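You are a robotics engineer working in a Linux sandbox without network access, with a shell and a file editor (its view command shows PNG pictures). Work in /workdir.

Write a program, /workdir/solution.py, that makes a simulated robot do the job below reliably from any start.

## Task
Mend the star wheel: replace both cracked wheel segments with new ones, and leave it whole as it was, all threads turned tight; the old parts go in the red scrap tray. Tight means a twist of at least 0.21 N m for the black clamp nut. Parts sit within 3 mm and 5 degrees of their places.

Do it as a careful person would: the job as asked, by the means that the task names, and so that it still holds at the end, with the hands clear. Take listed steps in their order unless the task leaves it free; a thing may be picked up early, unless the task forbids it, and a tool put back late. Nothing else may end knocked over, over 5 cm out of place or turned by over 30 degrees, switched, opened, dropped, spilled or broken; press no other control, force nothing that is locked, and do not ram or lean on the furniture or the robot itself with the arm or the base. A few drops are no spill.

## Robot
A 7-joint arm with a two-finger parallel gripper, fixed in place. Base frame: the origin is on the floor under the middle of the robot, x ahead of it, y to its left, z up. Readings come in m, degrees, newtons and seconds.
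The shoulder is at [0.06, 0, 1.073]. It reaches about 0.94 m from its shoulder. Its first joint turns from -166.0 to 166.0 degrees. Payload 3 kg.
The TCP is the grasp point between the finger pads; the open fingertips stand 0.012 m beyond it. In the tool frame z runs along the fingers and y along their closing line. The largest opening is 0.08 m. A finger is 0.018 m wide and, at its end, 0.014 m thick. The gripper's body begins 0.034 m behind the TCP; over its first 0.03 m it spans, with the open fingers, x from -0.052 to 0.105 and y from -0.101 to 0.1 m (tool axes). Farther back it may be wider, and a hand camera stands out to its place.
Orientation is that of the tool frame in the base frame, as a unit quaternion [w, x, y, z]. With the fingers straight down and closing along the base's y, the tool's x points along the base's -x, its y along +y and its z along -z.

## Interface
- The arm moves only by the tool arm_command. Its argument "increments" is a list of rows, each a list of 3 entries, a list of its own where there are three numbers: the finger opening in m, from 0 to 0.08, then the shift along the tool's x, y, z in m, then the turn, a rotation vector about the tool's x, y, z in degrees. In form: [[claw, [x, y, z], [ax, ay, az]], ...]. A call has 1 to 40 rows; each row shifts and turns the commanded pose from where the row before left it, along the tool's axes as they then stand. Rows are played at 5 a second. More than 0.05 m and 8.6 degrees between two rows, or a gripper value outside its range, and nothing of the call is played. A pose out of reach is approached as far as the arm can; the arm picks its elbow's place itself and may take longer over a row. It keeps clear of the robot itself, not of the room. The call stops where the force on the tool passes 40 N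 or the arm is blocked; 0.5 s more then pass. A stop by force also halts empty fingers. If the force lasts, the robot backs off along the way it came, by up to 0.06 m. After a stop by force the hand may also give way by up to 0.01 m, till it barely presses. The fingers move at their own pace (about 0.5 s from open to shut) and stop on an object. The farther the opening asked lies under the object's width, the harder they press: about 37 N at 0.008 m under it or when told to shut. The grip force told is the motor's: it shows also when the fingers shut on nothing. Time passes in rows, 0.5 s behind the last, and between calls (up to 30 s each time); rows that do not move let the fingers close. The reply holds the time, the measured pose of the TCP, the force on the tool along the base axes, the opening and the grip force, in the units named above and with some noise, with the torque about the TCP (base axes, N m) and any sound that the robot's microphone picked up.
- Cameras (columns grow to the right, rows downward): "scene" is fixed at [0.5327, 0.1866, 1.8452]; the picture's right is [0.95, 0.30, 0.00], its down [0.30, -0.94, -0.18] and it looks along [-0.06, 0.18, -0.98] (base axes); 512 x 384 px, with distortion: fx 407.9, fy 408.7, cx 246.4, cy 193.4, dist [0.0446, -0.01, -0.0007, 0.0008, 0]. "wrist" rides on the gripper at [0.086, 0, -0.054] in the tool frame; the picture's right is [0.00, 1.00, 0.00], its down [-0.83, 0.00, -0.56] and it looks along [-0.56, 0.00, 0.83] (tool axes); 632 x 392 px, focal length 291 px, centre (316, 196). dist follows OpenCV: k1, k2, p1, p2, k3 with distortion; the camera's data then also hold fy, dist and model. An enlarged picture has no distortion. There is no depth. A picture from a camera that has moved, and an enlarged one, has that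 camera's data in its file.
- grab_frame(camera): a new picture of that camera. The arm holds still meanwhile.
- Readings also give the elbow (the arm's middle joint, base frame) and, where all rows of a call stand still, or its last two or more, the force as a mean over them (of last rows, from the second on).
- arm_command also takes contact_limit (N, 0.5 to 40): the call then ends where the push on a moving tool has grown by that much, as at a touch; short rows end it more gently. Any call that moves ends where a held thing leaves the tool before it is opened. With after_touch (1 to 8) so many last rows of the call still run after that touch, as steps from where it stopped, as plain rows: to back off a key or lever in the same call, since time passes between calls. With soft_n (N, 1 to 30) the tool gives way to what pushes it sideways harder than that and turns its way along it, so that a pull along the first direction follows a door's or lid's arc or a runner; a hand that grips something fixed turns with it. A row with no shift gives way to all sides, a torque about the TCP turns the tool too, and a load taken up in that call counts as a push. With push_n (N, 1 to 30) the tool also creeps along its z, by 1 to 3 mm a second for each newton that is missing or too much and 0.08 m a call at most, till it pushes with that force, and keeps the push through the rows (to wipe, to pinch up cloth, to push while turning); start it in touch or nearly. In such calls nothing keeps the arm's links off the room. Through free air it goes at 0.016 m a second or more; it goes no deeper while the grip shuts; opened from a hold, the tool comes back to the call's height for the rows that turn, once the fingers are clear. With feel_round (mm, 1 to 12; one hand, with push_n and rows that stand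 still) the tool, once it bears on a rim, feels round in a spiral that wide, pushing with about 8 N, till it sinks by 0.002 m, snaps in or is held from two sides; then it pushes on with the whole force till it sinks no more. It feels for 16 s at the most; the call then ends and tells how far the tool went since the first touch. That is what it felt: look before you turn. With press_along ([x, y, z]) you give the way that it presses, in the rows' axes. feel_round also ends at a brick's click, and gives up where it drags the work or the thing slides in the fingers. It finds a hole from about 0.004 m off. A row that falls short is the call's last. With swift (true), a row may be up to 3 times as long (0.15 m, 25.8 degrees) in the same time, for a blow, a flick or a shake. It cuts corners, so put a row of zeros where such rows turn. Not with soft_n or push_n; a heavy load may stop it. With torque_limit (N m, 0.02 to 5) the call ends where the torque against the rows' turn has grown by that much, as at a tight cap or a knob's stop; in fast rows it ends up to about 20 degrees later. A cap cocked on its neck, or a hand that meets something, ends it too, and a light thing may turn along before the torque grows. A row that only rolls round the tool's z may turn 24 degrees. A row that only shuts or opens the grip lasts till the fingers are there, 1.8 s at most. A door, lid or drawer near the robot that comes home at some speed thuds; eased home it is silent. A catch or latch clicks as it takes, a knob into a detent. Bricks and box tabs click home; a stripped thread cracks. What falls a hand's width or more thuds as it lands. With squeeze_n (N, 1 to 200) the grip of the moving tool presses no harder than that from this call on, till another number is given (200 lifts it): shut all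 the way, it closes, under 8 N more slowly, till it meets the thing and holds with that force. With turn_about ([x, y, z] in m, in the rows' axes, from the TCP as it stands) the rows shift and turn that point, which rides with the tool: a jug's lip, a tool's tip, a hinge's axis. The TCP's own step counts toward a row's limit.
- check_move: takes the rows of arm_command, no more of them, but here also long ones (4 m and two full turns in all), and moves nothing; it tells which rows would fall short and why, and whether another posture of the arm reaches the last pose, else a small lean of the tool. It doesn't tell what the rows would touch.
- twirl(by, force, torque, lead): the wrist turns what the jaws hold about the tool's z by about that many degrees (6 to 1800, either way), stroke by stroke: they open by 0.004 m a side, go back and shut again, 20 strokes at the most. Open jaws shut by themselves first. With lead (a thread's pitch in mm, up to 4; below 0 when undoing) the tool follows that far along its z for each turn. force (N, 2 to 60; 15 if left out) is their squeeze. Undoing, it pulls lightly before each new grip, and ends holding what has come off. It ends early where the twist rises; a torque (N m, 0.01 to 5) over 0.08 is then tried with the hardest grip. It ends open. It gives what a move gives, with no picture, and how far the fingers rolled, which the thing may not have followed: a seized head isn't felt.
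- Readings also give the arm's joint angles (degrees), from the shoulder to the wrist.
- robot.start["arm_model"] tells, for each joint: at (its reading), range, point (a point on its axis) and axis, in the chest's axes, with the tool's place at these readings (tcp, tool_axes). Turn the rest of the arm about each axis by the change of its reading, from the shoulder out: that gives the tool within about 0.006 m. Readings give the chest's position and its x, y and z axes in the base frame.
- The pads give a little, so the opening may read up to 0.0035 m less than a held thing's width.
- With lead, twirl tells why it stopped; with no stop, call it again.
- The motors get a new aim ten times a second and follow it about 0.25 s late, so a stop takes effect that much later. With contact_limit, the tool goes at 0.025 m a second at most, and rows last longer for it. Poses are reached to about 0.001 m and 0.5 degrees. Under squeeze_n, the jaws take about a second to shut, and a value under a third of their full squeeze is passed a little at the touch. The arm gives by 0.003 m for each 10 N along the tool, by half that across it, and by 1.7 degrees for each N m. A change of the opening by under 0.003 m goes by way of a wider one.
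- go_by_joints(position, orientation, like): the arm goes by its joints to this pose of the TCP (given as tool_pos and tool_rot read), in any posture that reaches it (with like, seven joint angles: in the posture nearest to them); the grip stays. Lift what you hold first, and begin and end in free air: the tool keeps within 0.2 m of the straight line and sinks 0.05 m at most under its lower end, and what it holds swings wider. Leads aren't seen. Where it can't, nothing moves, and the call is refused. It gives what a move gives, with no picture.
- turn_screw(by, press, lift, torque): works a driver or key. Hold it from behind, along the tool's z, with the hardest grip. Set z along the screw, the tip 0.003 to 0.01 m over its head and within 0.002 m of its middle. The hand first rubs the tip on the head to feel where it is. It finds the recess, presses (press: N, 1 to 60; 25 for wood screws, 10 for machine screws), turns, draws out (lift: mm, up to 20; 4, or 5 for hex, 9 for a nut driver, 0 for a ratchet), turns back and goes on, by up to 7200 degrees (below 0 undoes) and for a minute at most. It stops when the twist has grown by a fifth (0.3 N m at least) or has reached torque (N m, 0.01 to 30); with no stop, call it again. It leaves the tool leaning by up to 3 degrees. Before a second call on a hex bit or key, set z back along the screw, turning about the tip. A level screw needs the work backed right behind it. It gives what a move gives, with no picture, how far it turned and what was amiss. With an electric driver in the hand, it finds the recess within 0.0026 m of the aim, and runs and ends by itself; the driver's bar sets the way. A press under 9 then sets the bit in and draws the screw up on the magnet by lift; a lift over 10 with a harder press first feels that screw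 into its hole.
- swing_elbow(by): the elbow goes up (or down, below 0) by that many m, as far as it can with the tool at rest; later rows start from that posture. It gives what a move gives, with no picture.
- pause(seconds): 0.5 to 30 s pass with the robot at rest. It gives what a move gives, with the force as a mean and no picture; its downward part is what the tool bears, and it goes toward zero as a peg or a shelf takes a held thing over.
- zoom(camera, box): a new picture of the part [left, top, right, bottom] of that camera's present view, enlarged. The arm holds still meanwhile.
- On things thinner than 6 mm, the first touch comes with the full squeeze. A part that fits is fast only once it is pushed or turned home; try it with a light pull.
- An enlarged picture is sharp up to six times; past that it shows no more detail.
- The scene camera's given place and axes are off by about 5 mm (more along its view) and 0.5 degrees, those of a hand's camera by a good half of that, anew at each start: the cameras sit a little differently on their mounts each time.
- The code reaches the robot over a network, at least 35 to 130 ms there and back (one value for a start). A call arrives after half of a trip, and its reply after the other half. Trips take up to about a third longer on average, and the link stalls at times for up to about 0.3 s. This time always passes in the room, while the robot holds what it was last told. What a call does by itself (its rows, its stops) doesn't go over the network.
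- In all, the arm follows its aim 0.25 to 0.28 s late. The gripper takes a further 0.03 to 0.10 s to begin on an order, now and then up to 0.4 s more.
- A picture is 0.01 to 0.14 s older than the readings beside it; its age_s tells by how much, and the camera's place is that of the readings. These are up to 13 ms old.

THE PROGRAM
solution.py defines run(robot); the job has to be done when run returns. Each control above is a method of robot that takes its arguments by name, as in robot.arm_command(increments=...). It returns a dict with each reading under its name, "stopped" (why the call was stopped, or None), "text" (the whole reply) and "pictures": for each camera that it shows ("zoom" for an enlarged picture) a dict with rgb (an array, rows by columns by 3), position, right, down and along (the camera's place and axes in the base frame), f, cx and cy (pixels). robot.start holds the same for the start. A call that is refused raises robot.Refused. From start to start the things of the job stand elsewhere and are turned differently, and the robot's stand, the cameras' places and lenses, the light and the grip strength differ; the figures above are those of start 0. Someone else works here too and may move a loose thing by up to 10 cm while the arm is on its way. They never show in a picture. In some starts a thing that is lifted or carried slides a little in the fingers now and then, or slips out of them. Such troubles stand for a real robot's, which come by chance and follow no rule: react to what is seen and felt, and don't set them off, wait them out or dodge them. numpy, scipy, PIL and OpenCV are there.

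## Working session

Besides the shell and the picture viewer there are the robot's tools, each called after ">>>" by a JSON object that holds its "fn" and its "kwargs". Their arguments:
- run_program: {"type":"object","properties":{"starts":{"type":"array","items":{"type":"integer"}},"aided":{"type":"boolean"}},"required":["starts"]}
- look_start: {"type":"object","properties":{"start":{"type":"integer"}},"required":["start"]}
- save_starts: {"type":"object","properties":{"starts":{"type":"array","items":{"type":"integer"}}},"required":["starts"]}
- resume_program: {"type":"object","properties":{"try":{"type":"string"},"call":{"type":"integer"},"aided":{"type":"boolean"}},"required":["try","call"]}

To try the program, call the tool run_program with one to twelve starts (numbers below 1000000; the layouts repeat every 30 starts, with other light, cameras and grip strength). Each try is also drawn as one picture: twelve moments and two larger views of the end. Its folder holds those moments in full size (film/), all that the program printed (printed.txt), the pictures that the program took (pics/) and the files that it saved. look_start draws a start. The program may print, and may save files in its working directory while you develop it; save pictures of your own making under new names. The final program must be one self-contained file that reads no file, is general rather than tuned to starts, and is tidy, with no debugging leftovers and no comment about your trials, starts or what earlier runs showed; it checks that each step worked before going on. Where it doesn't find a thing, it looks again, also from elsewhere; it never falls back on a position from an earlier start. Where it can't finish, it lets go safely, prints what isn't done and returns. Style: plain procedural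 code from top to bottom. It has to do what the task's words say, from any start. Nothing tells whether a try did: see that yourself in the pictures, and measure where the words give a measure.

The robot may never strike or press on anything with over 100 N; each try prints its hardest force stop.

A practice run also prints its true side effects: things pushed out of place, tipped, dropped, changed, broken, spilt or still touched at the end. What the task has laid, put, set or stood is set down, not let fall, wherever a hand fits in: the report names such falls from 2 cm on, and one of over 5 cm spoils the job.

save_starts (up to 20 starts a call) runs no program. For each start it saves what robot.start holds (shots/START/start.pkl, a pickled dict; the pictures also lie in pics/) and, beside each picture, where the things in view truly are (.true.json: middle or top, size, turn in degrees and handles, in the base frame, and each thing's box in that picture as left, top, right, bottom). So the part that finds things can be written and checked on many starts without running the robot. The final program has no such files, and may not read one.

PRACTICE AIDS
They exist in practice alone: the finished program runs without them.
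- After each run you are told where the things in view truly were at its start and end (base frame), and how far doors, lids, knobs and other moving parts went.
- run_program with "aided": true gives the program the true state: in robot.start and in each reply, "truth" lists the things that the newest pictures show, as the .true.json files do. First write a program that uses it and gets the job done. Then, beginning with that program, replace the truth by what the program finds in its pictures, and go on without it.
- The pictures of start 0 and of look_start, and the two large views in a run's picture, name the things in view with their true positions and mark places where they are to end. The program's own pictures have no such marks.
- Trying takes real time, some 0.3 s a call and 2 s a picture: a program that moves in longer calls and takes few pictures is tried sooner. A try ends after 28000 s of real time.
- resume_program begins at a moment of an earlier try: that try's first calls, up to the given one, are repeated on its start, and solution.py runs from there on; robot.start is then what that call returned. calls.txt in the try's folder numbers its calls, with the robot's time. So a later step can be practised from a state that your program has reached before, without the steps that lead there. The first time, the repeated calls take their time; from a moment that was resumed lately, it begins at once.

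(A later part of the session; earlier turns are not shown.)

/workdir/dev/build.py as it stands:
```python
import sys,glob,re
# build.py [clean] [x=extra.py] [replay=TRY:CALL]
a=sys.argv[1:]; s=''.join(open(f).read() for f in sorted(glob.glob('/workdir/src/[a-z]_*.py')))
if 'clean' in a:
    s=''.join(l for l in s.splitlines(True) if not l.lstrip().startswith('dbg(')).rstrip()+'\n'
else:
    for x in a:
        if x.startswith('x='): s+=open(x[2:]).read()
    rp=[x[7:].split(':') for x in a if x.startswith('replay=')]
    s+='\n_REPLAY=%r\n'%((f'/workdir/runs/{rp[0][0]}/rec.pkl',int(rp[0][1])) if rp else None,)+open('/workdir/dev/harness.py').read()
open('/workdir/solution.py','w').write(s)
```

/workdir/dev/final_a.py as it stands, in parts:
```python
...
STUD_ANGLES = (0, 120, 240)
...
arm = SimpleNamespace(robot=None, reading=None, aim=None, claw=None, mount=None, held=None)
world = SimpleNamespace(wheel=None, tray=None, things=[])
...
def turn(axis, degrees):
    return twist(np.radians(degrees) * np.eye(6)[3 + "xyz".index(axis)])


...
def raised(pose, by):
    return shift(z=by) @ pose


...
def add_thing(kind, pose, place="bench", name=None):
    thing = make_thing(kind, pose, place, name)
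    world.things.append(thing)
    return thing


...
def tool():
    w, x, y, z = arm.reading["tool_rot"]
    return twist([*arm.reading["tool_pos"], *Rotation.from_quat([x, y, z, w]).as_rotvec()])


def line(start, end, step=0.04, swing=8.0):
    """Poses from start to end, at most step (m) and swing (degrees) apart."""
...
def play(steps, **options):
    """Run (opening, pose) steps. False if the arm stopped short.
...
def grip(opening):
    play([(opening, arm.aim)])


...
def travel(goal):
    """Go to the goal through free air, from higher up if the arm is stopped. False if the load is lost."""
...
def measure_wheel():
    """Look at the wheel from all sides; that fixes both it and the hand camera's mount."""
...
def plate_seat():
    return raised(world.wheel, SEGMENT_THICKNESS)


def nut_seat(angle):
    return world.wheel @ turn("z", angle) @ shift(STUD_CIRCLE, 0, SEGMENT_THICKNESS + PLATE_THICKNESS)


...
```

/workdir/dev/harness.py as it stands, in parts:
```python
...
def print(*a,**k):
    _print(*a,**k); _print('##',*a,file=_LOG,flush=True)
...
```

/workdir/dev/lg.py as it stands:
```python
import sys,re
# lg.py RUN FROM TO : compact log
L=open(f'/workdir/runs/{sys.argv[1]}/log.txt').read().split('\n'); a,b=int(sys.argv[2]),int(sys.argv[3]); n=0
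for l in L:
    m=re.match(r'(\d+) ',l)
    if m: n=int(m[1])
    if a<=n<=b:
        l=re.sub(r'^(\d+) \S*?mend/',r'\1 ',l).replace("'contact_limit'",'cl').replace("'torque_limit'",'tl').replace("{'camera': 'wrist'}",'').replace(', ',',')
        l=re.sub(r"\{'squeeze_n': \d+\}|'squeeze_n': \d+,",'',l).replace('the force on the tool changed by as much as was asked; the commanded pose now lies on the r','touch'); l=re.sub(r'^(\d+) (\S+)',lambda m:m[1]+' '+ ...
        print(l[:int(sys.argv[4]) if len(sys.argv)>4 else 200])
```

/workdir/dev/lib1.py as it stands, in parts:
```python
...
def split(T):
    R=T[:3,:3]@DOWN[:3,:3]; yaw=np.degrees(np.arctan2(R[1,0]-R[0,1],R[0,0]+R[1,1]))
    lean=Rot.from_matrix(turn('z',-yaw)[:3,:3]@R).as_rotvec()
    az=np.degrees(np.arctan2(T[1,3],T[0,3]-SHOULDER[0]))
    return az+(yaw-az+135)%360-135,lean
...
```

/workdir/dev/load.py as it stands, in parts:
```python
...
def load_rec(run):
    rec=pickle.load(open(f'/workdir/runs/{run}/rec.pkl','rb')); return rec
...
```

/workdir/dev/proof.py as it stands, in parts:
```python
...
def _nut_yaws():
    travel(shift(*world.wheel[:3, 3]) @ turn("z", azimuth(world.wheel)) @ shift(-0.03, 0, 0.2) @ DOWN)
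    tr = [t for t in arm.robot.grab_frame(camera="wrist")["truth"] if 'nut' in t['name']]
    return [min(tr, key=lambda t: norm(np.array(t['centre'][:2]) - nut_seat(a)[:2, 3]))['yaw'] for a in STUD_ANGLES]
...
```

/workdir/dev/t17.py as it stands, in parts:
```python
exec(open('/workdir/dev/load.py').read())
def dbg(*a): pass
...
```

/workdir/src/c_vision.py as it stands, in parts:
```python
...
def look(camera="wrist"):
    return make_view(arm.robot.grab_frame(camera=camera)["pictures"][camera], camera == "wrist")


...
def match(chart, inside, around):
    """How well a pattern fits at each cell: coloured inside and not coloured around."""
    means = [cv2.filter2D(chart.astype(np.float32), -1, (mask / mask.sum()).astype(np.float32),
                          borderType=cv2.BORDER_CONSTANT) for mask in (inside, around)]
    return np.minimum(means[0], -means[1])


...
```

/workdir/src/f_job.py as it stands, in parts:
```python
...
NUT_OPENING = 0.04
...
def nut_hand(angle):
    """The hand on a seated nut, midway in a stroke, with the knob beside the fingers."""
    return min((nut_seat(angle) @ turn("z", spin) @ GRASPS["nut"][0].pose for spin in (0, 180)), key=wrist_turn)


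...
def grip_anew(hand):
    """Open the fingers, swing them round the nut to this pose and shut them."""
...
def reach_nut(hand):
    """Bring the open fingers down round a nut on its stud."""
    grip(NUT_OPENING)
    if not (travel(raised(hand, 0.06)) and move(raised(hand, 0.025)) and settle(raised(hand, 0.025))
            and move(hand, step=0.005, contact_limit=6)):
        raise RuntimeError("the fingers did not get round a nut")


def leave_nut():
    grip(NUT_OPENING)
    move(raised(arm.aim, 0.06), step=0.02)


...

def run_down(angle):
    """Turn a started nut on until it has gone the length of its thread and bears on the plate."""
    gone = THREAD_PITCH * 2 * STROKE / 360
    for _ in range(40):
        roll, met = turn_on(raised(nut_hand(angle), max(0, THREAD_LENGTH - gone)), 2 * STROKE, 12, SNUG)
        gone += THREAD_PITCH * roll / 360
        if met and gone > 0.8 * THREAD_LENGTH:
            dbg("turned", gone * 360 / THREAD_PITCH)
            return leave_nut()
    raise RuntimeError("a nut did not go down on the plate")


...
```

```bash
cd /workdir; cat dev/twist2.py | head -60; cat > /tmp/a.py <<'E'
exec(open('/workdir/dev/load.py').read())
import re
for s in (13,23,24,3,6,10):
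    rec=load_rec(f'045_start{s}')
    L=[l for l in open(f'/workdir/runs/045_start{s}/log.txt').read().split('\n') if re.match(r'\d+ ',l)]
    first=[int(l.split()[0]) for l in L if 'run_down' in l][0]
    hist={}
    for l in L:
        n=int(l.split()[0])
        if n>first and rec[n][0]=='grab_frame':
            for t in rec[n][2]['truth']:
                if 'nut' in t['name'] and abs(t['centre'][2]-0.836)<0.0015:
                    k=tuple(np.round(np.array(t['centre'][:2])/0.02).astype(int).tolist()); h=hist.setdefault(min(hist,key=lambda q:norm(np.subtract(q,k))) if hist and min(norm(np.subtract(q,k)) for q in hist)<2 else k,[])
                    if not h or h[-1][1]!=t['yaw']: h.append((n,t['yaw']))
    print(s,list(hist.values()),[l.strip() for l in open(f'/workdir/runs/045_start{s}/log.txt') if l.startswith('# turned')])
E
python3 /tmp/a.py; python3 dev/lg.py 034_start8 0 2000 170 | grep -n "" | tail -60 | cut -c1-170
```

```text
def _yaw(angle):
    T = [t for t in arm.reading['truth'] if 'nut' in t['name'] and norm(np.array(t['centre'][:2]) - nut_seat(angle)[:2, 3]) < 0.01]
    return int(T[0]['yaw']) if T else None
def inspect(old):
    for angle in STUD_ANGLES:
        hand = nut_hand(angle)
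        grip(NUT_OPENING); travel(raised(hand, 0.06)); look(); reach_nut(hand)
        left = _yaw(angle); out = []
        for limit in (0.21, 0.3, 0.4):
            for _ in range(6):
                by = min(left + 50 - _yaw(angle), 20)
                if by < 2: break
                play(new_grip(hand @ turn('z', 10)))
                play([(0.0, p) for p in line(arm.aim, hand @ turn('z', 10 - by), swing=4)])
            play(new_grip(hand @ turn('z', -30)))
            play([(0.0, hand @ turn('z', -30 + 1.5 * k)) for k in range(1, 41)], torque_limit=limit)
            out.append((limit, _yaw(angle) - left))
        for _ in range(8):
            if _yaw(angle) > left: turn_on(hand, 60, 2.5, 0.6)
        print('nut', angle, 'left at', left, 'degrees short of that at each limit', out, 'back at', _yaw(angle))
        leave_nut()
    look()
13 [[(441, 12.0), (650, -23.0), (881, -25.0)], [(521, -2.0), (650, -34.0), (881, -39.0)], [(650, -42.0)]] ['# turned 2164.654831848113', '# turned 2165.09546688091', '# turned 2167.949089954527']
23 [[(443, 11.0), (665, -32.0), (918, -33.0)], [(514, 7.0), (665, -29.0), (918, -34.0)], [(665, -35.0), (918, -37.0)]] ['# turned 2161.3662696517044', '# turned 2166.9410621423767', '# turned 2164.2606738232344']
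24 [[(411, -37.0), (615, -75.0), (884, -77.0)], [(476, -41.0), (615, -76.0), (884, -80.0)], [(615, -79.0), (884, -84.0)]] ['# turned 2166.8310298308215', '# turned 2165.823586066664', '# turned 2165.4717491990828']
3 [[(420, 0.0), (632, -36.0), (906, -39.0)], [(488, 8.0), (632, -28.0), (906, -33.0)], [(632, -42.0)]] ['# turned 2159.7781758959322', '# turned 2172.2540238483593', '# turned 2174.5464701063343']
6 [[(436, -42.0), (653, -78.0), (926, -80.0)], [(514, -33.0), (653, -67.0), (926, -69.0)], [(653, -79.0), (926, -83.0)]] ['# turned 2164.214880175087', '# turned 2171.814325497508', '# turned 2168.086205287788']
10 [[(447, 4.0), (645, -31.0), (903, -38.0)], [(514, 6.0), (645, -31.0), (903, -35.0)], [(645, -38.0), (903, -40.0)]] ['# turned 2163.228644804695', '# turned 2165.6214534240694', '# turned 2167.275206494203']
205:172 pick_up/unscrew/_back 5  t 489.8 [0.3858,0.2974,0.8447] F [1.1,1.6,-0.2] T 0.03 w 0.0291 24 
206:173 pick_up/unscrew/_back 5  t 491.4 [0.3859,0.2977,0.8447] F [2.3,-0.4,2.4] T -0.04 w 0.029 42 
207:174 pick_up/unscrew/_back 5  t 493.9 [0.3856,0.2976,0.8445] F [0.2,-0.4,-0.5] T 0.01 w 0.0285 23 
208:175 pick_up/unscrew/_back 3  t 495.1 [0.3856,0.2976,0.8445] F [-0.5,1.3,0.0] T -0.02 w 0.0286 42 
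209:176 bring/pick_up/unscrew 6  t 497.7 [0.3856,0.298,0.8448] F [3.5,3.2,-0.1] T -0.02 w 0.0294 25 
210:177 bring/pick_up/unscrew 0 {'by': 80,'force': 40,'torque': 0.1,'lead': 1.25} t 509.9 [0.3857,0.2978,0.8447] F [0.0,0.2,-0.6] T -0.02 w 0.0452 0 ['fingers rolled: 22.
211:## twirl 0.1 -30 -52 -20 ['fingers rolled: 22.0','strokes: 2','stopped: the twist at the wrist rose to the torque asked for']
212:178 pick_up/unscrew/_back 6  t 512.4 [0.3853,0.2976,0.8438] F [-1.3,-0.8,0.4] T -0.01 w 0.0295 26 
213:179 pick_up/unscrew/_back 5  t 514.0 [0.3854,0.2977,0.8439] F [0.5,0.0,0.4] T -0.06 w 0.0291 41 
214:180 pick_up/unscrew/_back 5  t 516.3 [0.3856,0.2977,0.8436] F [0.5,-0.5,0.9] T 0.0 w 0.0292 24 
215:181 pick_up/unscrew/_back 1  t 517.9 [0.3856,0.2977,0.8437] F [0.2,0.5,-0.6] T 0.01 w 0.0292 42 
216:182 bring/pick_up/unscrew 6  t 521.5 [0.3853,0.2979,0.8455] F [-1.2,-0.9,2.8] T 0.04 w 0.029 24 
217:183 bring/pick_up/unscrew 0 {'by': 80,'force': 40,'torque': 0.21,'lead': 1.25} t 534.1 [0.3852,0.2979,0.8454] F [0.1,0.6,0.1] T 0.01 w 0.0455 0 ['fingers rolled: 21.0
218:## twirl 0.21 -30 -63 -8 ['fingers rolled: 21.0','strokes: 2','stopped: the twist at the wrist rose to the torque asked for']
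219:184 pick_up/unscrew/_back 5  t 536.4 [0.3854,0.2978,0.8443] F [2.1,3.5,0.2] T 0.03 w 0.029 26 
220:185 pick_up/unscrew/_back 5  t 538.0 [0.3857,0.2978,0.8443] F [-0.6,-0.6,2.3] T -0.04 w 0.0284 40 
221:186 pick_up/unscrew/_back 5  t 540.5 [0.3856,0.2977,0.844] F [-0.7,0.2,1.5] T -0.04 w 0.0293 25 
222:187 pick_up/unscrew/_back 5  t 542.1 [0.3856,0.2978,0.844] F [3.7,-0.1,0.1] T -0.02 w 0.0289 42 
223:188 bring/pick_up/unscrew 6  t 545.0 [0.3854,0.2979,0.8439] F [0.6,-0.4,-0.6] T -0.01 w 0.0292 25 
224:189 bring/pick_up/unscrew 0 {'by': 80,'force': 40,'torque': 0.3,'lead': 1.25} t 558.6 [0.3855,0.2979,0.8439] F [-0.5,0.6,-0.1] T 0.0 w 0.0457 0 ['fingers rolled: 31.0
225:## twirl 0.3 -30 -69 -23 ['fingers rolled: 31.0','strokes: 2','stopped: the twist at the wrist rose to the torque asked for']
226:190 pick_up/unscrew/_back 6  t 561.6 [0.3845,0.2981,0.8441] F [1.9,4.8,0.4] T 0.05 w 0.0287 25 
227:191 pick_up/unscrew/_back 5  t 563.2 [0.3844,0.2979,0.8442] F [2.3,4.6,0.6] T -0.05 w 0.0284 42 
228:192 pick_up/unscrew/_back 5  t 565.9 [0.3855,0.2975,0.8451] F [0.1,3.2,0.4] T -0.08 w 0.029 24 
229:193 pick_up/unscrew/_back 5  t 567.5 [0.3855,0.2976,0.8451] F [3.3,-0.2,2.2] T -0.03 w 0.0289 42 
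230:194 bring/pick_up/unscrew 6  t 570.1 [0.3852,0.2977,0.8446] F [0.0,0.1,0.3] T 0.0 w 0.0293 25 
231:195 bring/pick_up/unscrew 0 {'by': 80,'force': 40,'torque': 0.4,'lead': 1.25} t 586.2 [0.3854,0.2976,0.8446] F [0.6,0.5,0.3] T 0.0 w 0.0455 0 ['fingers rolled: 66.0',
232:## twirl 0.4 -30 -75 -15 ['fingers rolled: 66.0','strokes: 2','stopped: the twist at the wrist rose to the torque asked for']
233:196 pick_up/unscrew/_back 6  t 589.1 [0.3845,0.2982,0.844] F [1.7,0.4,0.2] T -0.05 w 0.029 24 
234:197 pick_up/unscrew/_back 5  t 590.7 [0.3844,0.2979,0.844] F [-4.2,0.3,2.1] T -0.04 w 0.0288 42 
235:198 pick_up/unscrew/_back 5  t 593.2 [0.385,0.298,0.8441] F [-0.6,0.1,1.4] T 0.0 w 0.0295 24 
236:199 pick_up/unscrew/_back 5  t 594.8 [0.3849,0.2978,0.8441] F [-0.7,0.5,0.9] T -0.04 w 0.029 42 
237:200 pick_up/unscrew/_back 5  t 597.3 [0.3849,0.298,0.8442] F [-0.3,0.0,-0.4] T -0.02 w 0.0293 24 
238:201 pick_up/unscrew/_back 1  t 598.1 [0.3849,0.2979,0.8442] F [0.8,-0.2,0.3] T -0.01 w 0.0288 42 
239:202 bring/pick_up/unscrew 6  t 601.1 [0.3848,0.2976,0.8444] F [0.3,-0.1,0.5] T 0.01 w 0.0294 25 
240:203 bring/pick_up/unscrew 0 {'by': 80,'force': 40,'torque': 0.6,'lead': 1.25} t 607.8 [0.3851,0.2981,0.8443] F [0.2,-0.1,-0.5] T 0.0 w 0.045 0 ['fingers rolled: 80.0'
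241:## twirl 0.6 -30 -91 40 ['fingers rolled: 80.0','strokes: 2']
242:204 unscrew/turn_on/<genexpr> 7  t 610.9 [0.3848,0.2977,0.8441] F [0.3,0.2,0.3] T 0.0 w 0.0287 25 
243:205 pick_up/unscrew/turn_on 24 {tl: 3} t 616.5 [0.3853,0.2978,0.8441] F [2.1,1.5,-0.4] T 0.1 w 0.0282 42 
244:206 unscrew/turn_on/<genexpr> 7  t 619.3 [0.3855,0.2978,0.8439] F [1.2,-0.2,-0.5] T -0.05 w 0.0289 25 
245:207 pick_up/unscrew/turn_on 24 {tl: 3} t 624.7 [0.3857,0.2974,0.8441] F [-0.8,-2.6,1.2] T -0.03 w 0.0284 42 
246:208 unscrew/turn_on/<genexpr> 7  t 628.4 [0.3856,0.2978,0.844] F [-0.6,0.6,-0.2] T -0.19 w 0.0292 25 
247:209 pick_up/unscrew/turn_on 24 {tl: 3} t 633.8 [0.3851,0.2978,0.8448] F [1.2,-0.2,0.2] T 0.06 w 0.0286 43 
248:210 unscrew/turn_on/<genexpr> 7  t 637.2 [0.3851,0.2977,0.8448] F [-1.5,-1.4,3.6] T 0.06 w 0.0287 25 
249:211 pick_up/unscrew/turn_on 24 {tl: 3} t 642.7 [0.385,0.2979,0.8443] F [0.3,-0.1,2.9] T 0.08 w 0.0287 42 
250:212 unscrew/turn_on/<genexpr> 7  t 645.5 [0.3856,0.2978,0.844] F [-0.6,-0.2,0.8] T -0.17 w 0.029 25 
251:213 pick_up/unscrew/turn_on 24 {tl: 3} t 650.9 [0.3853,0.2977,0.8439] F [-1.2,-0.5,-0.7] T 0.04 w 0.0284 42 
252:214 unscrew/turn_on/<genexpr> 7  t 653.8 [0.3851,0.2977,0.8438] F [0.3,-0.1,-0.2] T -0.03 w 0.0292 24 
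253:215 pick_up/unscrew/turn_on 24 {tl: 3} t 659.2 [0.3852,0.2978,0.8438] F [0.3,2.3,0.4] T 0.12 w 0.0287 42 
254:216 unscrew/turn_on/<genexpr> 7  t 661.9 [0.3852,0.2977,0.8438] F [0.4,-0.2,0.3] T 0.06 w 0.029 24 
255:217 pick_up/unscrew/turn_on 24 {tl: 3} t 667.3 [0.3852,0.2978,0.8437] F [1.6,1.8,0.3] T 0.16 w 0.0289 43 
256:218 unscrew/turn_on/<genexpr> 7  t 670.0 [0.3852,0.2977,0.8436] F [0.3,-0.6,0.4] T -0.01 w 0.0291 25 
257:219 pick_up/unscrew/turn_on 24 {tl: 3} t 675.4 [0.3853,0.2976,0.8438] F [-1.3,-0.3,0.7] T 0.15 w 0.0288 42 
258:## free [-92,-93,-93,-94,-95,-96,-97,-97]
259:220 pick_up/unscrew/grip 1  t 676.4 [0.3853,0.2977,0.8438] F [0.1,-0.9,0.4] T 0.0 w 0.0401 0 
260:221 pick_up/unscrew/move 3  t 677.6 [0.3847,0.2975,0.9045] F [0.2,0.3,-0.5] T -0.02 w 0.0401 0 
261:## Stopped because end. Not done: take off the nuts and the plate; put the cracked segments in the tray; fit the new segments and the plate; put the nuts back and tig
262:222 stand_down/grip 1  t 678.7 [0.3845,0.2976,0.9047] F [0.3,-0.1,-0.2] T -0.02 w 0.0501 0 
263:223 stand_down/move 8 {cl: 10} t 682.5 [0.3852,0.2982,0.9832] F [-0.2,-1.0,0.9] T 0.01 w 0.0501 0 
264:
```

```bash
cd /workdir; md5sum solution.py dev/final_a.py
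```

```text
e4dddd36c0c7f4be9f9ba0f8ca13cfb0  solution.py
e4dddd36c0c7f4be9f9ba0f8ca13cfb0  dev/final_a.py
```

>>> {"fn": "run_program", "kwargs": {"starts": [60,61,62,64,65,67,68,69,71,72,78,85]}}

```text
start 60: the program ran to its end; ended at 1256 s after 646 calls; force stops 0; side effects: none; picture: runs/046_start60/film.png
truly, at the start (base frame, m): blue wheel segment middle [0.629, 0.488, 0.81], turned -45.0 degrees; blue wheel segment middle [0.494, 0.65, 0.748], turned -105.0 degrees; blue wheel segment middle [0.271, 0.58, 0.748], turned -80.0 degrees; blue wheel segment middle [0.629, 0.368, 0.81], turned -135.0 degrees; round clamp plate middle [0.569, 0.428, 0.846], turned -45.0 degrees; black clamp nut middle [0.6, 0.459, 0.836], turned -45.0 degrees; black clamp nut middle [0.527, 0.439, 0.836], turned -45.0 degrees; black clamp nut middle [0.581, 0.385, 0.836], turned -45.0 degrees; cracked wheel segment middle [0.509, 0.488, 0.81], turned 45.0 degrees; cracked wheel segment middle [0.509, 0.368, 0.81], turned 135.0 degrees; red scrap tray top [0.781, 0.216, 0.744], turned -45.0 degrees
truly, at the end (base frame, m): blue wheel segment middle [0.629, 0.488, 0.81], turned -45.0 degrees; blue wheel segment middle [0.509, 0.368, 0.81], turned 135.0 degrees; blue wheel segment middle [0.509, 0.488, 0.81], turned 45.0 degrees; blue wheel segment middle [0.629, 0.368, 0.81], turned -135.0 degrees; round clamp plate middle [0.57, 0.429, 0.846], turned -45.0 degrees; black clamp nut middle [0.6, 0.459, 0.836], turned -36.0 degrees; black clamp nut middle [0.527, 0.439, 0.836], turned -34.0 degrees; black clamp nut middle [0.581, 0.385, 0.836], turned -44.0 degrees; cracked wheel segment middle [0.75, 0.249, 0.752], turned 45.0 degrees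; cracked wheel segment middle [0.82, 0.181, 0.752], turned -135.0 degrees; red scrap tray top [0.781, 0.216, 0.744], turned -45.0 degrees; red scrap tray middle [0.781, 0.216, 0.757], turned -45.0 degrees
The wheel is mended, its nuts are tight and the cracked segments lie in the tray.

start 61: the program ran to its end; ended at 1414 s after 697 calls; force stops 0; side effects: none; picture: runs/046_start61/film.png
truly, at the start (base frame, m): blue wheel segment middle [0.594, 0.452, 0.81], turned -45.0 degrees; blue wheel segment middle [0.433, 0.641, 0.748], turned -11.0 degrees; blue wheel segment middle [0.203, 0.565, 0.748], turned -54.0 degrees; blue wheel segment middle [0.594, 0.333, 0.81], turned -135.0 degrees; round clamp plate middle [0.534, 0.392, 0.846], turned -45.0 degrees; black clamp nut middle [0.565, 0.424, 0.836], turned -45.0 degrees; black clamp nut middle [0.491, 0.404, 0.836], turned -45.0 degrees; black clamp nut middle [0.545, 0.35, 0.836], turned -45.0 degrees; cracked wheel segment middle [0.474, 0.452, 0.81], turned 45.0 degrees; cracked wheel segment middle [0.474, 0.333, 0.81], turned 135.0 degrees; red scrap tray top [0.746, 0.18, 0.744], turned -45.0 degrees
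truly, at the end (base frame, m): blue wheel segment middle [0.594, 0.452, 0.81], turned -45.0 degrees; blue wheel segment middle [0.474, 0.332, 0.81], turned 135.0 degrees; blue wheel segment middle [0.474, 0.453, 0.81], turned 45.0 degrees; blue wheel segment middle [0.594, 0.333, 0.81], turned -135.0 degrees; round clamp plate middle [0.535, 0.392, 0.846], turned -45.0 degrees; black clamp nut middle [0.565, 0.424, 0.836], turned -36.0 degrees; black clamp nut middle [0.491, 0.404, 0.836], turned -27.0 degrees; black clamp nut middle [0.545, 0.35, 0.836], turned -35.0 degrees; cracked wheel segment middle [0.712, 0.213, 0.752], turned 45.0 degrees; cracked wheel segment middle [0.783, 0.147, 0.752], turned -135.0 degrees; red scrap tray top [0.746, 0.18, 0.744], turned -45.0 degrees; red scrap tray middle [0.746, 0.18, 0.757], turned -45.0 degrees
The cracked segment slipped out.
Looking for the cracked segment.
The wheel is mended, its nuts are tight and the cracked segments lie in the tray.

start 62: the program ran to its end; ended at 1311 s after 670 calls; force stops 0; side effects: none; picture: runs/046_start62/film.png
truly, at the start (base frame, m): blue wheel segment middle [0.594, 0.452, 0.81], turned -45.0 degrees; blue wheel segment middle [0.45, 0.493, 0.748], turned -153.0 degrees; blue wheel segment middle [0.179, 0.633, 0.748], turned -75.0 degrees; blue wheel segment middle [0.594, 0.333, 0.81], turned -135.0 degrees; round clamp plate middle [0.534, 0.393, 0.846], turned -45.0 degrees; black clamp nut middle [0.565, 0.424, 0.836], turned -45.0 degrees; black clamp nut middle [0.491, 0.404, 0.836], turned -45.0 degrees; black clamp nut middle [0.545, 0.35, 0.836], turned -45.0 degrees; cracked wheel segment middle [0.474, 0.452, 0.81], turned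 45.0 degrees; cracked wheel segment middle [0.474, 0.333, 0.81], turned 135.0 degrees; red scrap tray top [0.746, 0.18, 0.744], turned -45.0 degrees
truly, at the end (base frame, m): blue wheel segment middle [0.594, 0.452, 0.81], turned -45.0 degrees; blue wheel segment middle [0.474, 0.332, 0.81], turned 135.0 degrees; blue wheel segment middle [0.474, 0.453, 0.81], turned 45.0 degrees; blue wheel segment middle [0.594, 0.333, 0.81], turned -135.0 degrees; round clamp plate middle [0.534, 0.393, 0.846], turned -45.0 degrees; black clamp nut middle [0.565, 0.424, 0.836], turned -17.0 degrees; black clamp nut middle [0.491, 0.404, 0.836], turned -23.0 degrees; black clamp nut middle [0.545, 0.35, 0.836], turned -33.0 degrees; cracked wheel segment middle [0.713, 0.213, 0.752], turned 45.0 degrees; cracked wheel segment middle [0.784, 0.145, 0.752], turned -135.0 degrees; red scrap tray top [0.746, 0.18, 0.744], turned -45.0 degrees; red scrap tray middle [0.746, 0.18, 0.757], turned -45.0 degrees
Looking for the new segment.
Looking for the plate.
The wheel is mended, its nuts are tight and the cracked segments lie in the tray.

start 64: the program ran to its end; ended at 1396 s after 719 calls; force stops 0; side effects: none; picture: runs/046_start64/film.png
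truly, at the start (base frame, m): blue wheel segment middle [0.558, 0.417, 0.81], turned -45.0 degrees; blue wheel segment middle [0.388, 0.613, 0.748], turned -112.0 degrees; blue wheel segment middle [0.294, 0.436, 0.748], turned -30.0 degrees; blue wheel segment middle [0.558, 0.297, 0.81], turned -135.0 degrees; round clamp plate middle [0.499, 0.357, 0.846], turned -45.0 degrees; black clamp nut middle [0.53, 0.388, 0.836], turned -45.0 degrees; black clamp nut middle [0.456, 0.368, 0.836], turned -45.0 degrees; black clamp nut middle [0.51, 0.315, 0.836], turned -45.0 degrees; cracked wheel segment middle [0.439, 0.417, 0.81], turned 45.0 degrees; cracked wheel segment middle [0.439, 0.297, 0.81], turned 135.0 degrees; red scrap tray top [0.711, 0.145, 0.744], turned -45.0 degrees
truly, at the end (base frame, m): blue wheel segment middle [0.558, 0.417, 0.81], turned -45.0 degrees; blue wheel segment middle [0.439, 0.417, 0.81], turned 45.0 degrees; blue wheel segment middle [0.439, 0.297, 0.81], turned 135.0 degrees; blue wheel segment middle [0.558, 0.297, 0.81], turned -135.0 degrees; round clamp plate middle [0.499, 0.357, 0.846], turned -45.0 degrees; black clamp nut middle [0.53, 0.388, 0.836], turned -22.0 degrees; black clamp nut middle [0.456, 0.368, 0.836], turned -22.0 degrees; black clamp nut middle [0.51, 0.315, 0.836], turned -29.0 degrees; cracked wheel segment middle [0.678, 0.181, 0.752], turned 45.0 degrees; cracked wheel segment middle [0.746, 0.111, 0.752], turned -135.0 degrees; red scrap tray top [0.711, 0.145, 0.744], turned -45.0 degrees; red scrap tray middle [0.711, 0.145, 0.757], turned -45.0 degrees
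Looking for the new segment.
The wheel is mended, its nuts are tight and the cracked segments lie in the tray.

start 65: the program ran to its end; ended at 1317 s after 652 calls; force stops 0; side effects: none; picture: runs/046_start65/film.png
truly, at the start (base frame, m): blue wheel segment middle [0.523, 0.381, 0.81], turned -45.0 degrees; blue wheel segment middle [0.248, 0.607, 0.748], turned -148.0 degrees; blue wheel segment middle [0.293, 0.429, 0.748], turned 49.0 degrees; blue wheel segment middle [0.523, 0.262, 0.81], turned -135.0 degrees; round clamp plate middle [0.463, 0.322, 0.846], turned -45.0 degrees; black clamp nut middle [0.494, 0.353, 0.836], turned -45.0 degrees; black clamp nut middle [0.421, 0.333, 0.836], turned -45.0 degrees; black clamp nut middle [0.475, 0.279, 0.836], turned -45.0 degrees; cracked wheel segment middle [0.403, 0.381, 0.81], turned 45.0 degrees; cracked wheel segment middle [0.403, 0.262, 0.81], turned 135.0 degrees; red scrap tray top [0.675, 0.11, 0.744], turned -45.0 degrees
truly, at the end (base frame, m): blue wheel segment middle [0.523, 0.381, 0.81], turned -45.0 degrees; blue wheel segment middle [0.404, 0.382, 0.81], turned 45.0 degrees; blue wheel segment middle [0.404, 0.262, 0.81], turned 135.0 degrees; blue wheel segment middle [0.523, 0.262, 0.81], turned -135.0 degrees; round clamp plate middle [0.464, 0.322, 0.846], turned -45.0 degrees; black clamp nut middle [0.494, 0.353, 0.836], turned -35.0 degrees; black clamp nut middle [0.421, 0.333, 0.836], turned -37.0 degrees; black clamp nut middle [0.475, 0.279, 0.836], turned -38.0 degrees; cracked wheel segment middle [0.642, 0.141, 0.752], turned 45.0 degrees; cracked wheel segment middle [0.712, 0.073, 0.752], turned -135.0 degrees; red scrap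 tray top [0.675, 0.11, 0.744], turned -45.0 degrees; red scrap tray middle [0.675, 0.11, 0.757], turned -45.0 degrees
Looking for the new segment.
The wheel is mended, its nuts are tight and the cracked segments lie in the tray.

start 67: the program ran to its end; ended at 1326 s after 704 calls; force stops 0; side effects: none; picture: runs/046_start67/film.png
truly, at the start (base frame, m): blue wheel segment middle [0.629, 0.417, 0.81], turned -45.0 degrees; blue wheel segment middle [0.435, 0.703, 0.748], turned -63.0 degrees; blue wheel segment middle [0.31, 0.507, 0.748], turned -85.0 degrees; blue wheel segment middle [0.629, 0.297, 0.81], turned -135.0 degrees; round clamp plate middle [0.569, 0.357, 0.846], turned -45.0 degrees; black clamp nut middle [0.6, 0.388, 0.836], turned -45.0 degrees; black clamp nut middle [0.527, 0.369, 0.836], turned -45.0 degrees; black clamp nut middle [0.581, 0.315, 0.836], turned -45.0 degrees; cracked wheel segment middle [0.509, 0.417, 0.81], turned 45.0 degrees; cracked wheel segment middle [0.509, 0.297, 0.81], turned 135.0 degrees; red scrap tray top [0.781, 0.145, 0.744], turned -45.0 degrees
truly, at the end (base frame, m): blue wheel segment middle [0.629, 0.417, 0.81], turned -45.0 degrees; blue wheel segment middle [0.509, 0.418, 0.81], turned 45.0 degrees; blue wheel segment middle [0.509, 0.298, 0.81], turned 135.0 degrees; blue wheel segment middle [0.629, 0.297, 0.81], turned -135.0 degrees; round clamp plate middle [0.57, 0.357, 0.846], turned -45.0 degrees; black clamp nut middle [0.6, 0.388, 0.836], turned -61.0 degrees; black clamp nut middle [0.527, 0.369, 0.836], turned -38.0 degrees; black clamp nut middle [0.581, 0.315, 0.836], turned -33.0 degrees; cracked wheel segment middle [0.746, 0.181,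 0.752], turned 45.0 degrees; cracked wheel segment middle [0.816, 0.109, 0.752], turned -135.0 degrees; red scrap tray top [0.781, 0.145, 0.744], turned -45.0 degrees; red scrap tray middle [0.781, 0.145, 0.757], turned -45.0 degrees
Looking for the nut.
The wheel is mended, its nuts are tight and the cracked segments lie in the tray.

start 68: the program ran to its end; ended at 1251 s after 659 calls; force stops 0; side effects: none; picture: runs/046_start68/film.png
truly, at the start (base frame, m): blue wheel segment middle [0.488, 0.346, 0.81], turned -45.0 degrees; blue wheel segment middle [0.337, 0.531, 0.748], turned 158.0 degrees; blue wheel segment middle [0.19, 0.424, 0.748], turned -31.0 degrees; blue wheel segment middle [0.488, 0.227, 0.81], turned -135.0 degrees; round clamp plate middle [0.428, 0.286, 0.846], turned -45.0 degrees; black clamp nut middle [0.459, 0.317, 0.836], turned -45.0 degrees; black clamp nut middle [0.385, 0.298, 0.836], turned -45.0 degrees; black clamp nut middle [0.439, 0.244, 0.836], turned -45.0 degrees; cracked wheel segment middle [0.368, 0.346, 0.81], turned 45.0 degrees; cracked wheel segment middle [0.368, 0.227, 0.81], turned 135.0 degrees; red scrap tray top [0.64, 0.074, 0.744], turned -45.0 degrees
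truly, at the end (base frame, m): blue wheel segment middle [0.488, 0.346, 0.81], turned -45.0 degrees; blue wheel segment middle [0.368, 0.226, 0.81], turned 135.0 degrees; blue wheel segment middle [0.368, 0.346, 0.81], turned 45.0 degrees; blue wheel segment middle [0.488, 0.227, 0.81], turned -135.0 degrees; round clamp plate middle [0.428, 0.287, 0.846], turned -45.0 degrees; black clamp nut middle [0.459, 0.317, 0.836], turned -33.0 degrees; black clamp nut middle [0.385, 0.298, 0.836], turned -57.0 degrees; black clamp nut middle [0.439, 0.244, 0.836], turned -54.0 degrees; cracked wheel segment middle [0.608, 0.108, 0.752], turned 45.0 degrees; cracked wheel segment middle [0.678, 0.039, 0.752], turned -135.0 degrees; red scrap tray top [0.64, 0.074, 0.744], turned -45.0 degrees; red scrap tray middle [0.64, 0.074, 0.757], turned -45.0 degrees
The wheel is mended, its nuts are tight and the cracked segments lie in the tray.

start 69: the program ran to its end; ended at 1416 s after 731 calls; force stops 0; side effects: none; picture: runs/046_start69/film.png
truly, at the start (base frame, m): blue wheel segment middle [0.558, 0.417, 0.81], turned -45.0 degrees; blue wheel segment middle [0.285, 0.556, 0.748], turned -116.0 degrees; blue wheel segment middle [0.585, 0.47, 0.748], turned -59.0 degrees; blue wheel segment middle [0.558, 0.297, 0.81], turned -135.0 degrees; round clamp plate middle [0.498, 0.357, 0.846], turned -45.0 degrees; black clamp nut middle [0.53, 0.388, 0.836], turned -45.0 degrees; black clamp nut middle [0.456, 0.369, 0.836], turned -45.0 degrees; black clamp nut middle [0.51, 0.315, 0.836], turned -45.0 degrees; cracked wheel segment middle [0.439, 0.417, 0.81], turned 45.0 degrees; cracked wheel segment middle [0.439, 0.297, 0.81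], turned 135.0 degrees; red scrap tray top [0.711, 0.145, 0.744], turned -45.0 degrees
truly, at the end (base frame, m): blue wheel segment middle [0.558, 0.416, 0.81], turned -45.0 degrees; blue wheel segment middle [0.439, 0.417, 0.81], turned 45.0 degrees; blue wheel segment middle [0.438, 0.297, 0.81], turned 135.0 degrees; blue wheel segment middle [0.558, 0.297, 0.81], turned -135.0 degrees; round clamp plate middle [0.499, 0.358, 0.846], turned -45.0 degrees; black clamp nut middle [0.53, 0.388, 0.836], turned -32.0 degrees; black clamp nut middle [0.456, 0.369, 0.836], turned -39.0 degrees; black clamp nut middle [0.51, 0.315, 0.836], turned -35.0 degrees; cracked wheel segment middle [0.676, 0.179, 0.752], turned 45.0 degrees; cracked wheel segment middle [0.746, 0.109, 0.752], turned -135.0 degrees; red scrap tray top [0.711, 0.145, 0.744], turned -45.0 degrees; red scrap tray middle [0.711, 0.145, 0.757], turned -45.0 degrees
The segment is in the way of the new segment.
Looking for the new segment.
Looking for the segment.
The wheel is mended, its nuts are tight and the cracked segments lie in the tray.

start 71: the program ran to its end; ended at 1308 s after 655 calls; force stops 0; side effects: none; picture: runs/046_start71/film.png
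truly, at the start (base frame, m): blue wheel segment middle [0.59, 0.0, 0.81], turned -90.0 degrees; blue wheel segment middle [0.773, 0.267, 0.748], turned 160.0 degrees; blue wheel segment middle [0.486, 0.385, 0.748], turned 12.0 degrees; blue wheel segment middle [0.505, -0.085, 0.81], turned 180.0 degrees; round clamp plate middle [0.505, 0.0, 0.846], turned -90.0 degrees; black clamp nut middle [0.549, 0.0, 0.836], turned -90.0 degrees; black clamp nut middle [0.483, 0.038, 0.836], turned -90.0 degrees; black clamp nut middle [0.483, -0.038, 0.836], turned -90.0 degrees; cracked wheel segment middle [0.505, 0.084, 0.81], turned 0.0 degrees; cracked wheel segment middle [0.42, 0.0, 0.81], turned 90.0 degrees; red scrap tray top [0.505, -0.3, 0.744], turned -90.0 degrees; red scrap tray middle [0.505, -0.3, 0.757], turned -90.0 degrees
truly, at the end (base frame, m): blue wheel segment middle [0.589, 0.0, 0.81], turned -90.0 degrees; blue wheel segment middle [0.421, -0.001, 0.81], turned 90.0 degrees; blue wheel segment middle [0.506, 0.084, 0.81], turned 0.0 degrees; blue wheel segment middle [0.505, -0.085, 0.81], turned -180.0 degrees; round clamp plate middle [0.506, 0.0, 0.846], turned -90.0 degrees; black clamp nut middle [0.549, 0.0, 0.836], turned -71.0 degrees; black clamp nut middle [0.483, 0.038, 0.836], turned -82.0 degrees; black clamp nut middle [0.483, -0.038, 0.836], turned -75.0 degrees; cracked wheel segment middle [0.507, -0.255, 0.752], turned 0.0 degrees; cracked wheel segment middle [0.505, -0.352, 0.752], turned -180.0 degrees; red scrap tray top [0.505, -0.3, 0.744], turned -90.0 degrees; red scrap tray middle [0.505, -0.3, 0.757], turned -90.0 degrees
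The wheel is mended, its nuts are tight and the cracked segments lie in the tray.

start 72: the program ran to its end; ended at 1349 s after 692 calls; force stops 0; side effects: none; picture: runs/046_start72/film.png
truly, at the start (base frame, m): blue wheel segment middle [0.452, 0.452, 0.81], turned -45.0 degrees; blue wheel segment middle [0.201, 0.794, 0.748], turned -77.0 degrees; blue wheel segment middle [0.26, 0.501, 0.748], turned 59.0 degrees; blue wheel segment middle [0.452, 0.333, 0.81], turned -135.0 degrees; round clamp plate middle [0.392, 0.392, 0.846], turned -45.0 degrees; black clamp nut middle [0.424, 0.424, 0.836], turned -45.0 degrees; black clamp nut middle [0.35, 0.404, 0.836], turned -45.0 degrees; black clamp nut middle [0.404, 0.35, 0.836], turned -45.0 degrees; cracked wheel segment middle [0.333, 0.452, 0.81], turned 45.0 degrees; cracked wheel segment middle [0.333, 0.333, 0.81], turned 135.0 degrees; red scrap tray top [0.605, 0.18, 0.744], turned -45.0 degrees; leaflet middle [0.585, 0.67, 0.873], turned -37.0 degrees
truly, at the end (base frame, m): blue wheel segment middle [0.452, 0.452, 0.81], turned -45.0 degrees; blue wheel segment middle [0.333, 0.453, 0.81], turned 45.0 degrees; blue wheel segment middle [0.332, 0.333, 0.81], turned 135.0 degrees; blue wheel segment middle [0.452, 0.333, 0.81], turned -135.0 degrees; round clamp plate middle [0.394, 0.393, 0.846], turned -45.0 degrees; black clamp nut middle [0.424, 0.424, 0.836], turned -38.0 degrees; black clamp nut middle [0.35, 0.404, 0.836], turned -31.0 degrees; black clamp nut middle [0.404, 0.35, 0.836], turned -32.0 degrees; cracked wheel segment middle [0.57, 0.214, 0.752], turned 45.0 degrees; cracked wheel segment middle [0.64, 0.143, 0.752], turned -135.0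 degrees; red scrap tray top [0.605, 0.18, 0.744], turned -45.0 degrees; red scrap tray middle [0.605, 0.18, 0.757], turned -45.0 degrees
Looking for the new segment.
The wheel is mended, its nuts are tight and the cracked segments lie in the tray.

start 78: the program ran to its end; ended at 1320 s after 662 calls; force stops 0; side effects: none; picture: runs/046_start78/film.png
truly, at the start (base frame, m): blue wheel segment middle [0.558, 0.417, 0.81], turned -45.0 degrees; blue wheel segment middle [0.467, 0.643, 0.748], turned -116.0 degrees; blue wheel segment middle [0.276, 0.502, 0.748], turned 103.0 degrees; blue wheel segment middle [0.558, 0.297, 0.81], turned -135.0 degrees; round clamp plate middle [0.498, 0.357, 0.846], turned -45.0 degrees; black clamp nut middle [0.53, 0.388, 0.836], turned -45.0 degrees; black clamp nut middle [0.456, 0.369, 0.836], turned -45.0 degrees; black clamp nut middle [0.51, 0.315, 0.836], turned -45.0 degrees; cracked wheel segment middle [0.439, 0.417, 0.81], turned 45.0 degrees; cracked wheel segment middle [0.439, 0.297, 0.81], turned 135.0 degrees; red scrap tray top [0.711, 0.145, 0.744], turned -45.0 degrees
truly, at the end (base frame, m): blue wheel segment middle [0.558, 0.417, 0.81], turned -45.0 degrees; blue wheel segment middle [0.439, 0.418, 0.81], turned 45.0 degrees; blue wheel segment middle [0.439, 0.297, 0.81], turned 135.0 degrees; blue wheel segment middle [0.559, 0.297, 0.81], turned -135.0 degrees; round clamp plate middle [0.499, 0.356, 0.846], turned -45.0 degrees; black clamp nut middle [0.53, 0.388, 0.836], turned -32.0 degrees; black clamp nut middle [0.456, 0.369, 0.836], turned -35.0 degrees; black clamp nut middle [0.51, 0.315, 0.836], turned -30.0 degrees; cracked wheel segment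 middle [0.678, 0.182, 0.752], turned 45.0 degrees; cracked wheel segment middle [0.748, 0.111, 0.752], turned -135.0 degrees; red scrap tray top [0.711, 0.145, 0.744], turned -45.0 degrees; red scrap tray middle [0.711, 0.145, 0.757], turned -45.0 degrees
The wheel is mended, its nuts are tight and the cracked segments lie in the tray.

start 85: the program ran to its end; ended at 1351 s after 658 calls; force stops 0; side effects: none; picture: runs/046_start85/film.png
truly, at the start (base frame, m): blue wheel segment middle [0.558, 0.488, 0.81], turned -45.0 degrees; blue wheel segment middle [0.28, 0.698, 0.748], turned -61.0 degrees; blue wheel segment middle [0.265, 0.477, 0.748], turned -61.0 degrees; blue wheel segment middle [0.558, 0.368, 0.81], turned -135.0 degrees; round clamp plate middle [0.498, 0.428, 0.846], turned -45.0 degrees; black clamp nut middle [0.53, 0.459, 0.836], turned -45.0 degrees; black clamp nut middle [0.456, 0.439, 0.836], turned -45.0 degrees; black clamp nut middle [0.51, 0.385, 0.836], turned -45.0 degrees; cracked wheel segment middle [0.439, 0.488, 0.81], turned 45.0 degrees; cracked wheel segment middle [0.439, 0.368, 0.81], turned 135.0 degrees; red scrap tray top [0.711, 0.216, 0.744], turned -45.0 degrees
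truly, at the end (base frame, m): blue wheel segment middle [0.558, 0.488, 0.81], turned -45.0 degrees; blue wheel segment middle [0.439, 0.488, 0.81], turned 45.0 degrees; blue wheel segment middle [0.438, 0.368, 0.81], turned 135.0 degrees; blue wheel segment middle [0.558, 0.368, 0.81], turned -135.0 degrees; round clamp plate middle [0.498, 0.429, 0.846], turned -45.0 degrees; black clamp nut middle [0.53, 0.459, 0.836], turned -25.0 degrees; black clamp nut middle [0.456, 0.439, 0.836], turned -32.0 degrees; black clamp nut middle [0.51, 0.385, 0.836], turned -40.0 degrees; cracked wheel segment middle [0.677, 0.247, 0.752], turned 45.0 degrees; cracked wheel segment middle [0.747, 0.176, 0.752], turned -135.0 degrees; red scrap tray top [0.711, 0.216, 0.744], turned -45.0 degrees; red scrap tray middle [0.711, 0.216, 0.757], turned -45.0 degrees
The wheel is mended, its nuts are tight and the cracked segments lie in the tray.
```

```bash
cd /workdir; grep -n -B4 -A4 "twirl(" dev/twist*.py | cut -c1-200 | head -50; tail -1 runs/046_start62/calls.txt
```

```text
dev/twist3.py-25-        for torque in (0.1, 0.21, 0.3, 0.4, 0.6):
dev/twist3.py-26-            _back(angle, hand)
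dev/twist3.py-27-            play(new_grip(hand @ turn('z', -40)))
dev/twist3.py-28-            before = _yaw(angle)
dev/twist3.py:29:            arm.reading = arm.robot.twirl(by=80, force=40, torque=torque, lead=1.25); arm.aim, arm.claw = tool(), 0.037
dev/twist3.py-30-            print('twirl', torque, before, _yaw(angle), round(roll_from(hand, tool())), _extra())
dev/twist3.py-31-        out = []
dev/twist3.py-32-        for _ in range(8):
dev/twist3.py-33-            turn_on(hand, 60, 2.5, 3); out.append(_yaw(angle))
670 1311.3 s grab_frame
```

View /workdir/runs/046_start69/film.png

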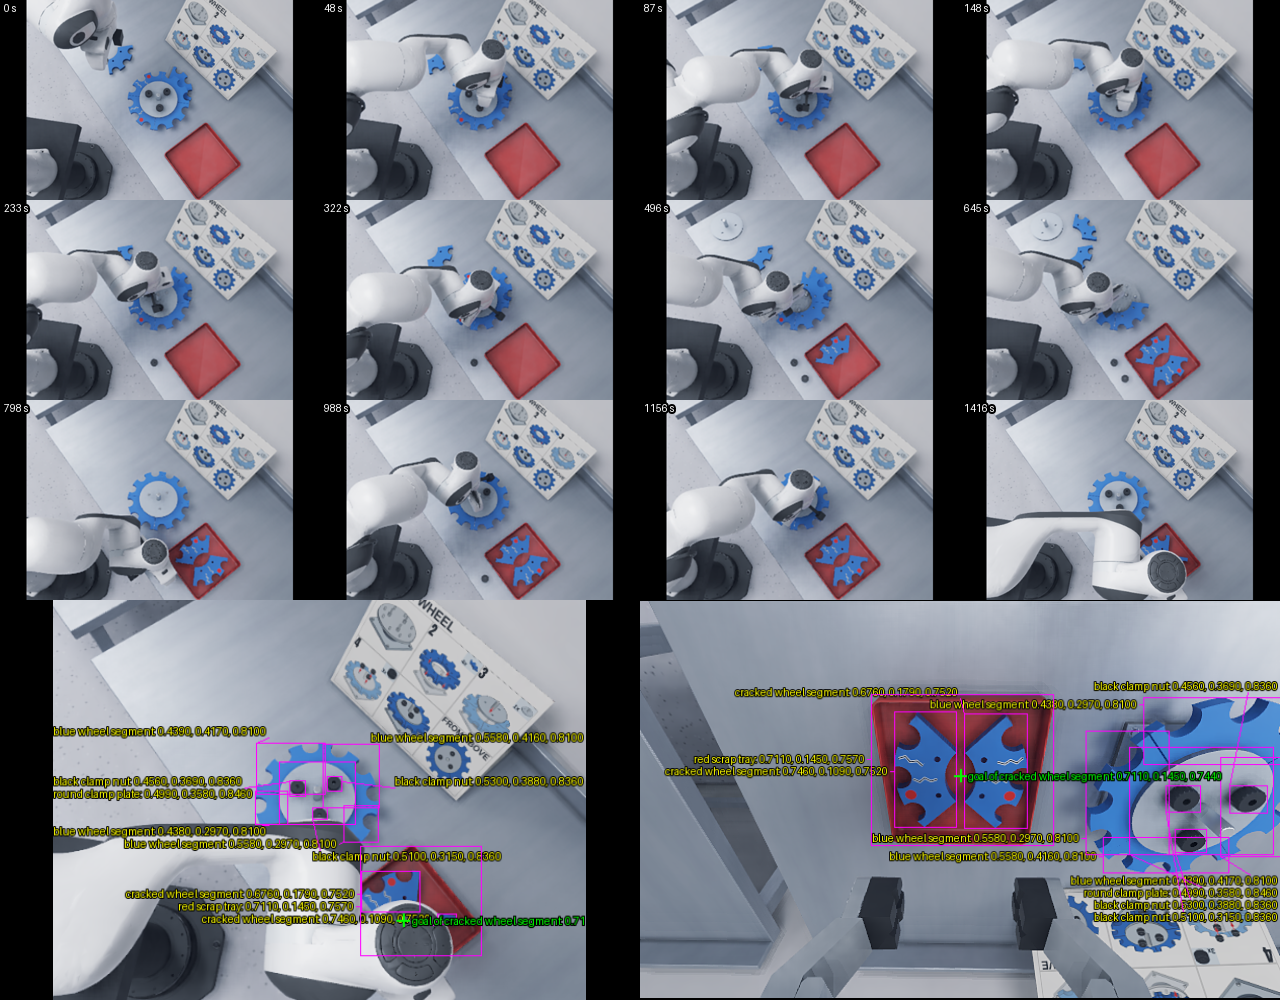

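```bash
cd /workdir; cat > dev/proof2.py <<'E'


def _yaw(angle):
    T = [t for t in arm.reading['truth'] if 'nut' in t['name'] and norm(np.array(t['centre'][:2]) - nut_seat(angle)[:2, 3]) < 0.01]
    return T[0]['yaw'] if T else None
def _twirl(hand, torque):
    grip_anew(hand @ turn('z', -40))
    arm.reading = arm.robot.twirl(by=80, force=40, torque=torque, lead=1.25); arm.aim, arm.claw = tool(), 0.037
    return 'rose' in arm.reading['text']
def mend(steps_left):
    measure_wheel()
    add_thing("stand", world.wheel, "fixed"); add_thing("plate", plate_seat(), "wheel")
    for a in STUD_ANGLES: add_thing("nut", nut_seat(a), "wheel")
    for a in STUD_ANGLES:
        hand = nut_hand(a)
        grip(NUT_OPENING); travel(raised(hand, 0.06)); look(); reach_nut(hand)
        left = _yaw(a); met = _twirl(hand, 0.21); on = _yaw(a) - left; out = []
        for torque in (0.21, 0.3):
            for _ in range(8):
                by = min(left + 50 - _yaw(a), 20)
                if by < 3: break
                grip_anew(hand @ turn('z', 10))
                play([(0.0, p) for p in line(arm.aim, hand @ turn('z', 10 - by), swing=4)])
            out.append((torque, _twirl(hand, torque), _yaw(a) - left))
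        print('nut', a, 'left at', left, '| twirl 0.21 stopped', met, 'nut moved', on, '| from loose, stops short of where it was left by', out)
        leave_nut()
E
python3 dev/build.py x=dev/proof2.py
```

```text
(no output)
```

>>> {"fn": "resume_program", "kwargs": {"try": "046_start62", "call": 670, "aided": true}}

```text
start 62: the program ran to its end; ended at 1612 s after 124 calls; force stops 0; side effects: none; picture: runs/047_start62/film.png
truly, at the start (base frame, m): blue wheel segment middle [0.594, 0.452, 0.81], turned -45.0 degrees; blue wheel segment middle [0.45, 0.493, 0.748], turned -153.0 degrees; blue wheel segment middle [0.179, 0.633, 0.748], turned -75.0 degrees; blue wheel segment middle [0.594, 0.333, 0.81], turned -135.0 degrees; round clamp plate middle [0.534, 0.393, 0.846], turned -45.0 degrees; black clamp nut middle [0.565, 0.424, 0.836], turned -45.0 degrees; black clamp nut middle [0.491, 0.404, 0.836], turned -45.0 degrees; black clamp nut middle [0.545, 0.35, 0.836], turned -45.0 degrees; cracked wheel segment middle [0.474, 0.452, 0.81], turned 45.0 degrees; cracked wheel segment middle [0.474, 0.333, 0.81], turned 135.0 degrees; red scrap tray top [0.746, 0.18, 0.744], turned -45.0 degrees
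truly, at the end (base frame, m): blue wheel segment middle [0.594, 0.452, 0.81], turned -45.0 degrees; blue wheel segment middle [0.474, 0.332, 0.81], turned 135.0 degrees; blue wheel segment middle [0.474, 0.453, 0.81], turned 45.0 degrees; blue wheel segment middle [0.594, 0.333, 0.81], turned -135.0 degrees; round clamp plate middle [0.534, 0.393, 0.846], turned -45.0 degrees; black clamp nut middle [0.565, 0.424, 0.836], turned -6.0 degrees; black clamp nut middle [0.491, 0.404, 0.836], turned -7.0 degrees; black clamp nut middle [0.545, 0.35, 0.836], turned -24.0 degrees; cracked wheel segment middle [0.713, 0.213, 0.752], turned 45.0 degrees; cracked wheel segment middle [0.784, 0.145, 0.752], turned -135.0 degrees; red scrap tray top [0.746, 0.18, 0.744], turned -45.0 degrees; red scrap tray middle [0.746, 0.18, 0.757], turned -45.0 degrees; leaflet middle [0.744, 0.648, 0.873], turned -54.0 degrees
nut 0 left at -17.0 | twirl 0.21 stopped True nut moved -8.0 | from loose, stops short of where it was left by [(0.21, True, 17.0), (0.3, True, 11.0)]
nut 120 left at -23.0 | twirl 0.21 stopped True nut moved -1.0 | from loose, stops short of where it was left by [(0.21, True, 18.0), (0.3, True, 16.0)]
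nut 240 left at -33.0 | twirl 0.21 stopped True nut moved 7.0 | from loose, stops short of where it was left by [(0.21, True, 18.0), (0.3, True, 9.0)]
The wheel is mended, its nuts are tight and the cracked segments lie in the tray.
```

```bash
cd /workdir; cp dev/final_a.py solution.py; md5sum solution.py runs/046_start62/solution.py
```

```text
e4dddd36c0c7f4be9f9ba0f8ca13cfb0  solution.py
e4dddd36c0c7f4be9f9ba0f8ca13cfb0  runs/046_start62/solution.py
```

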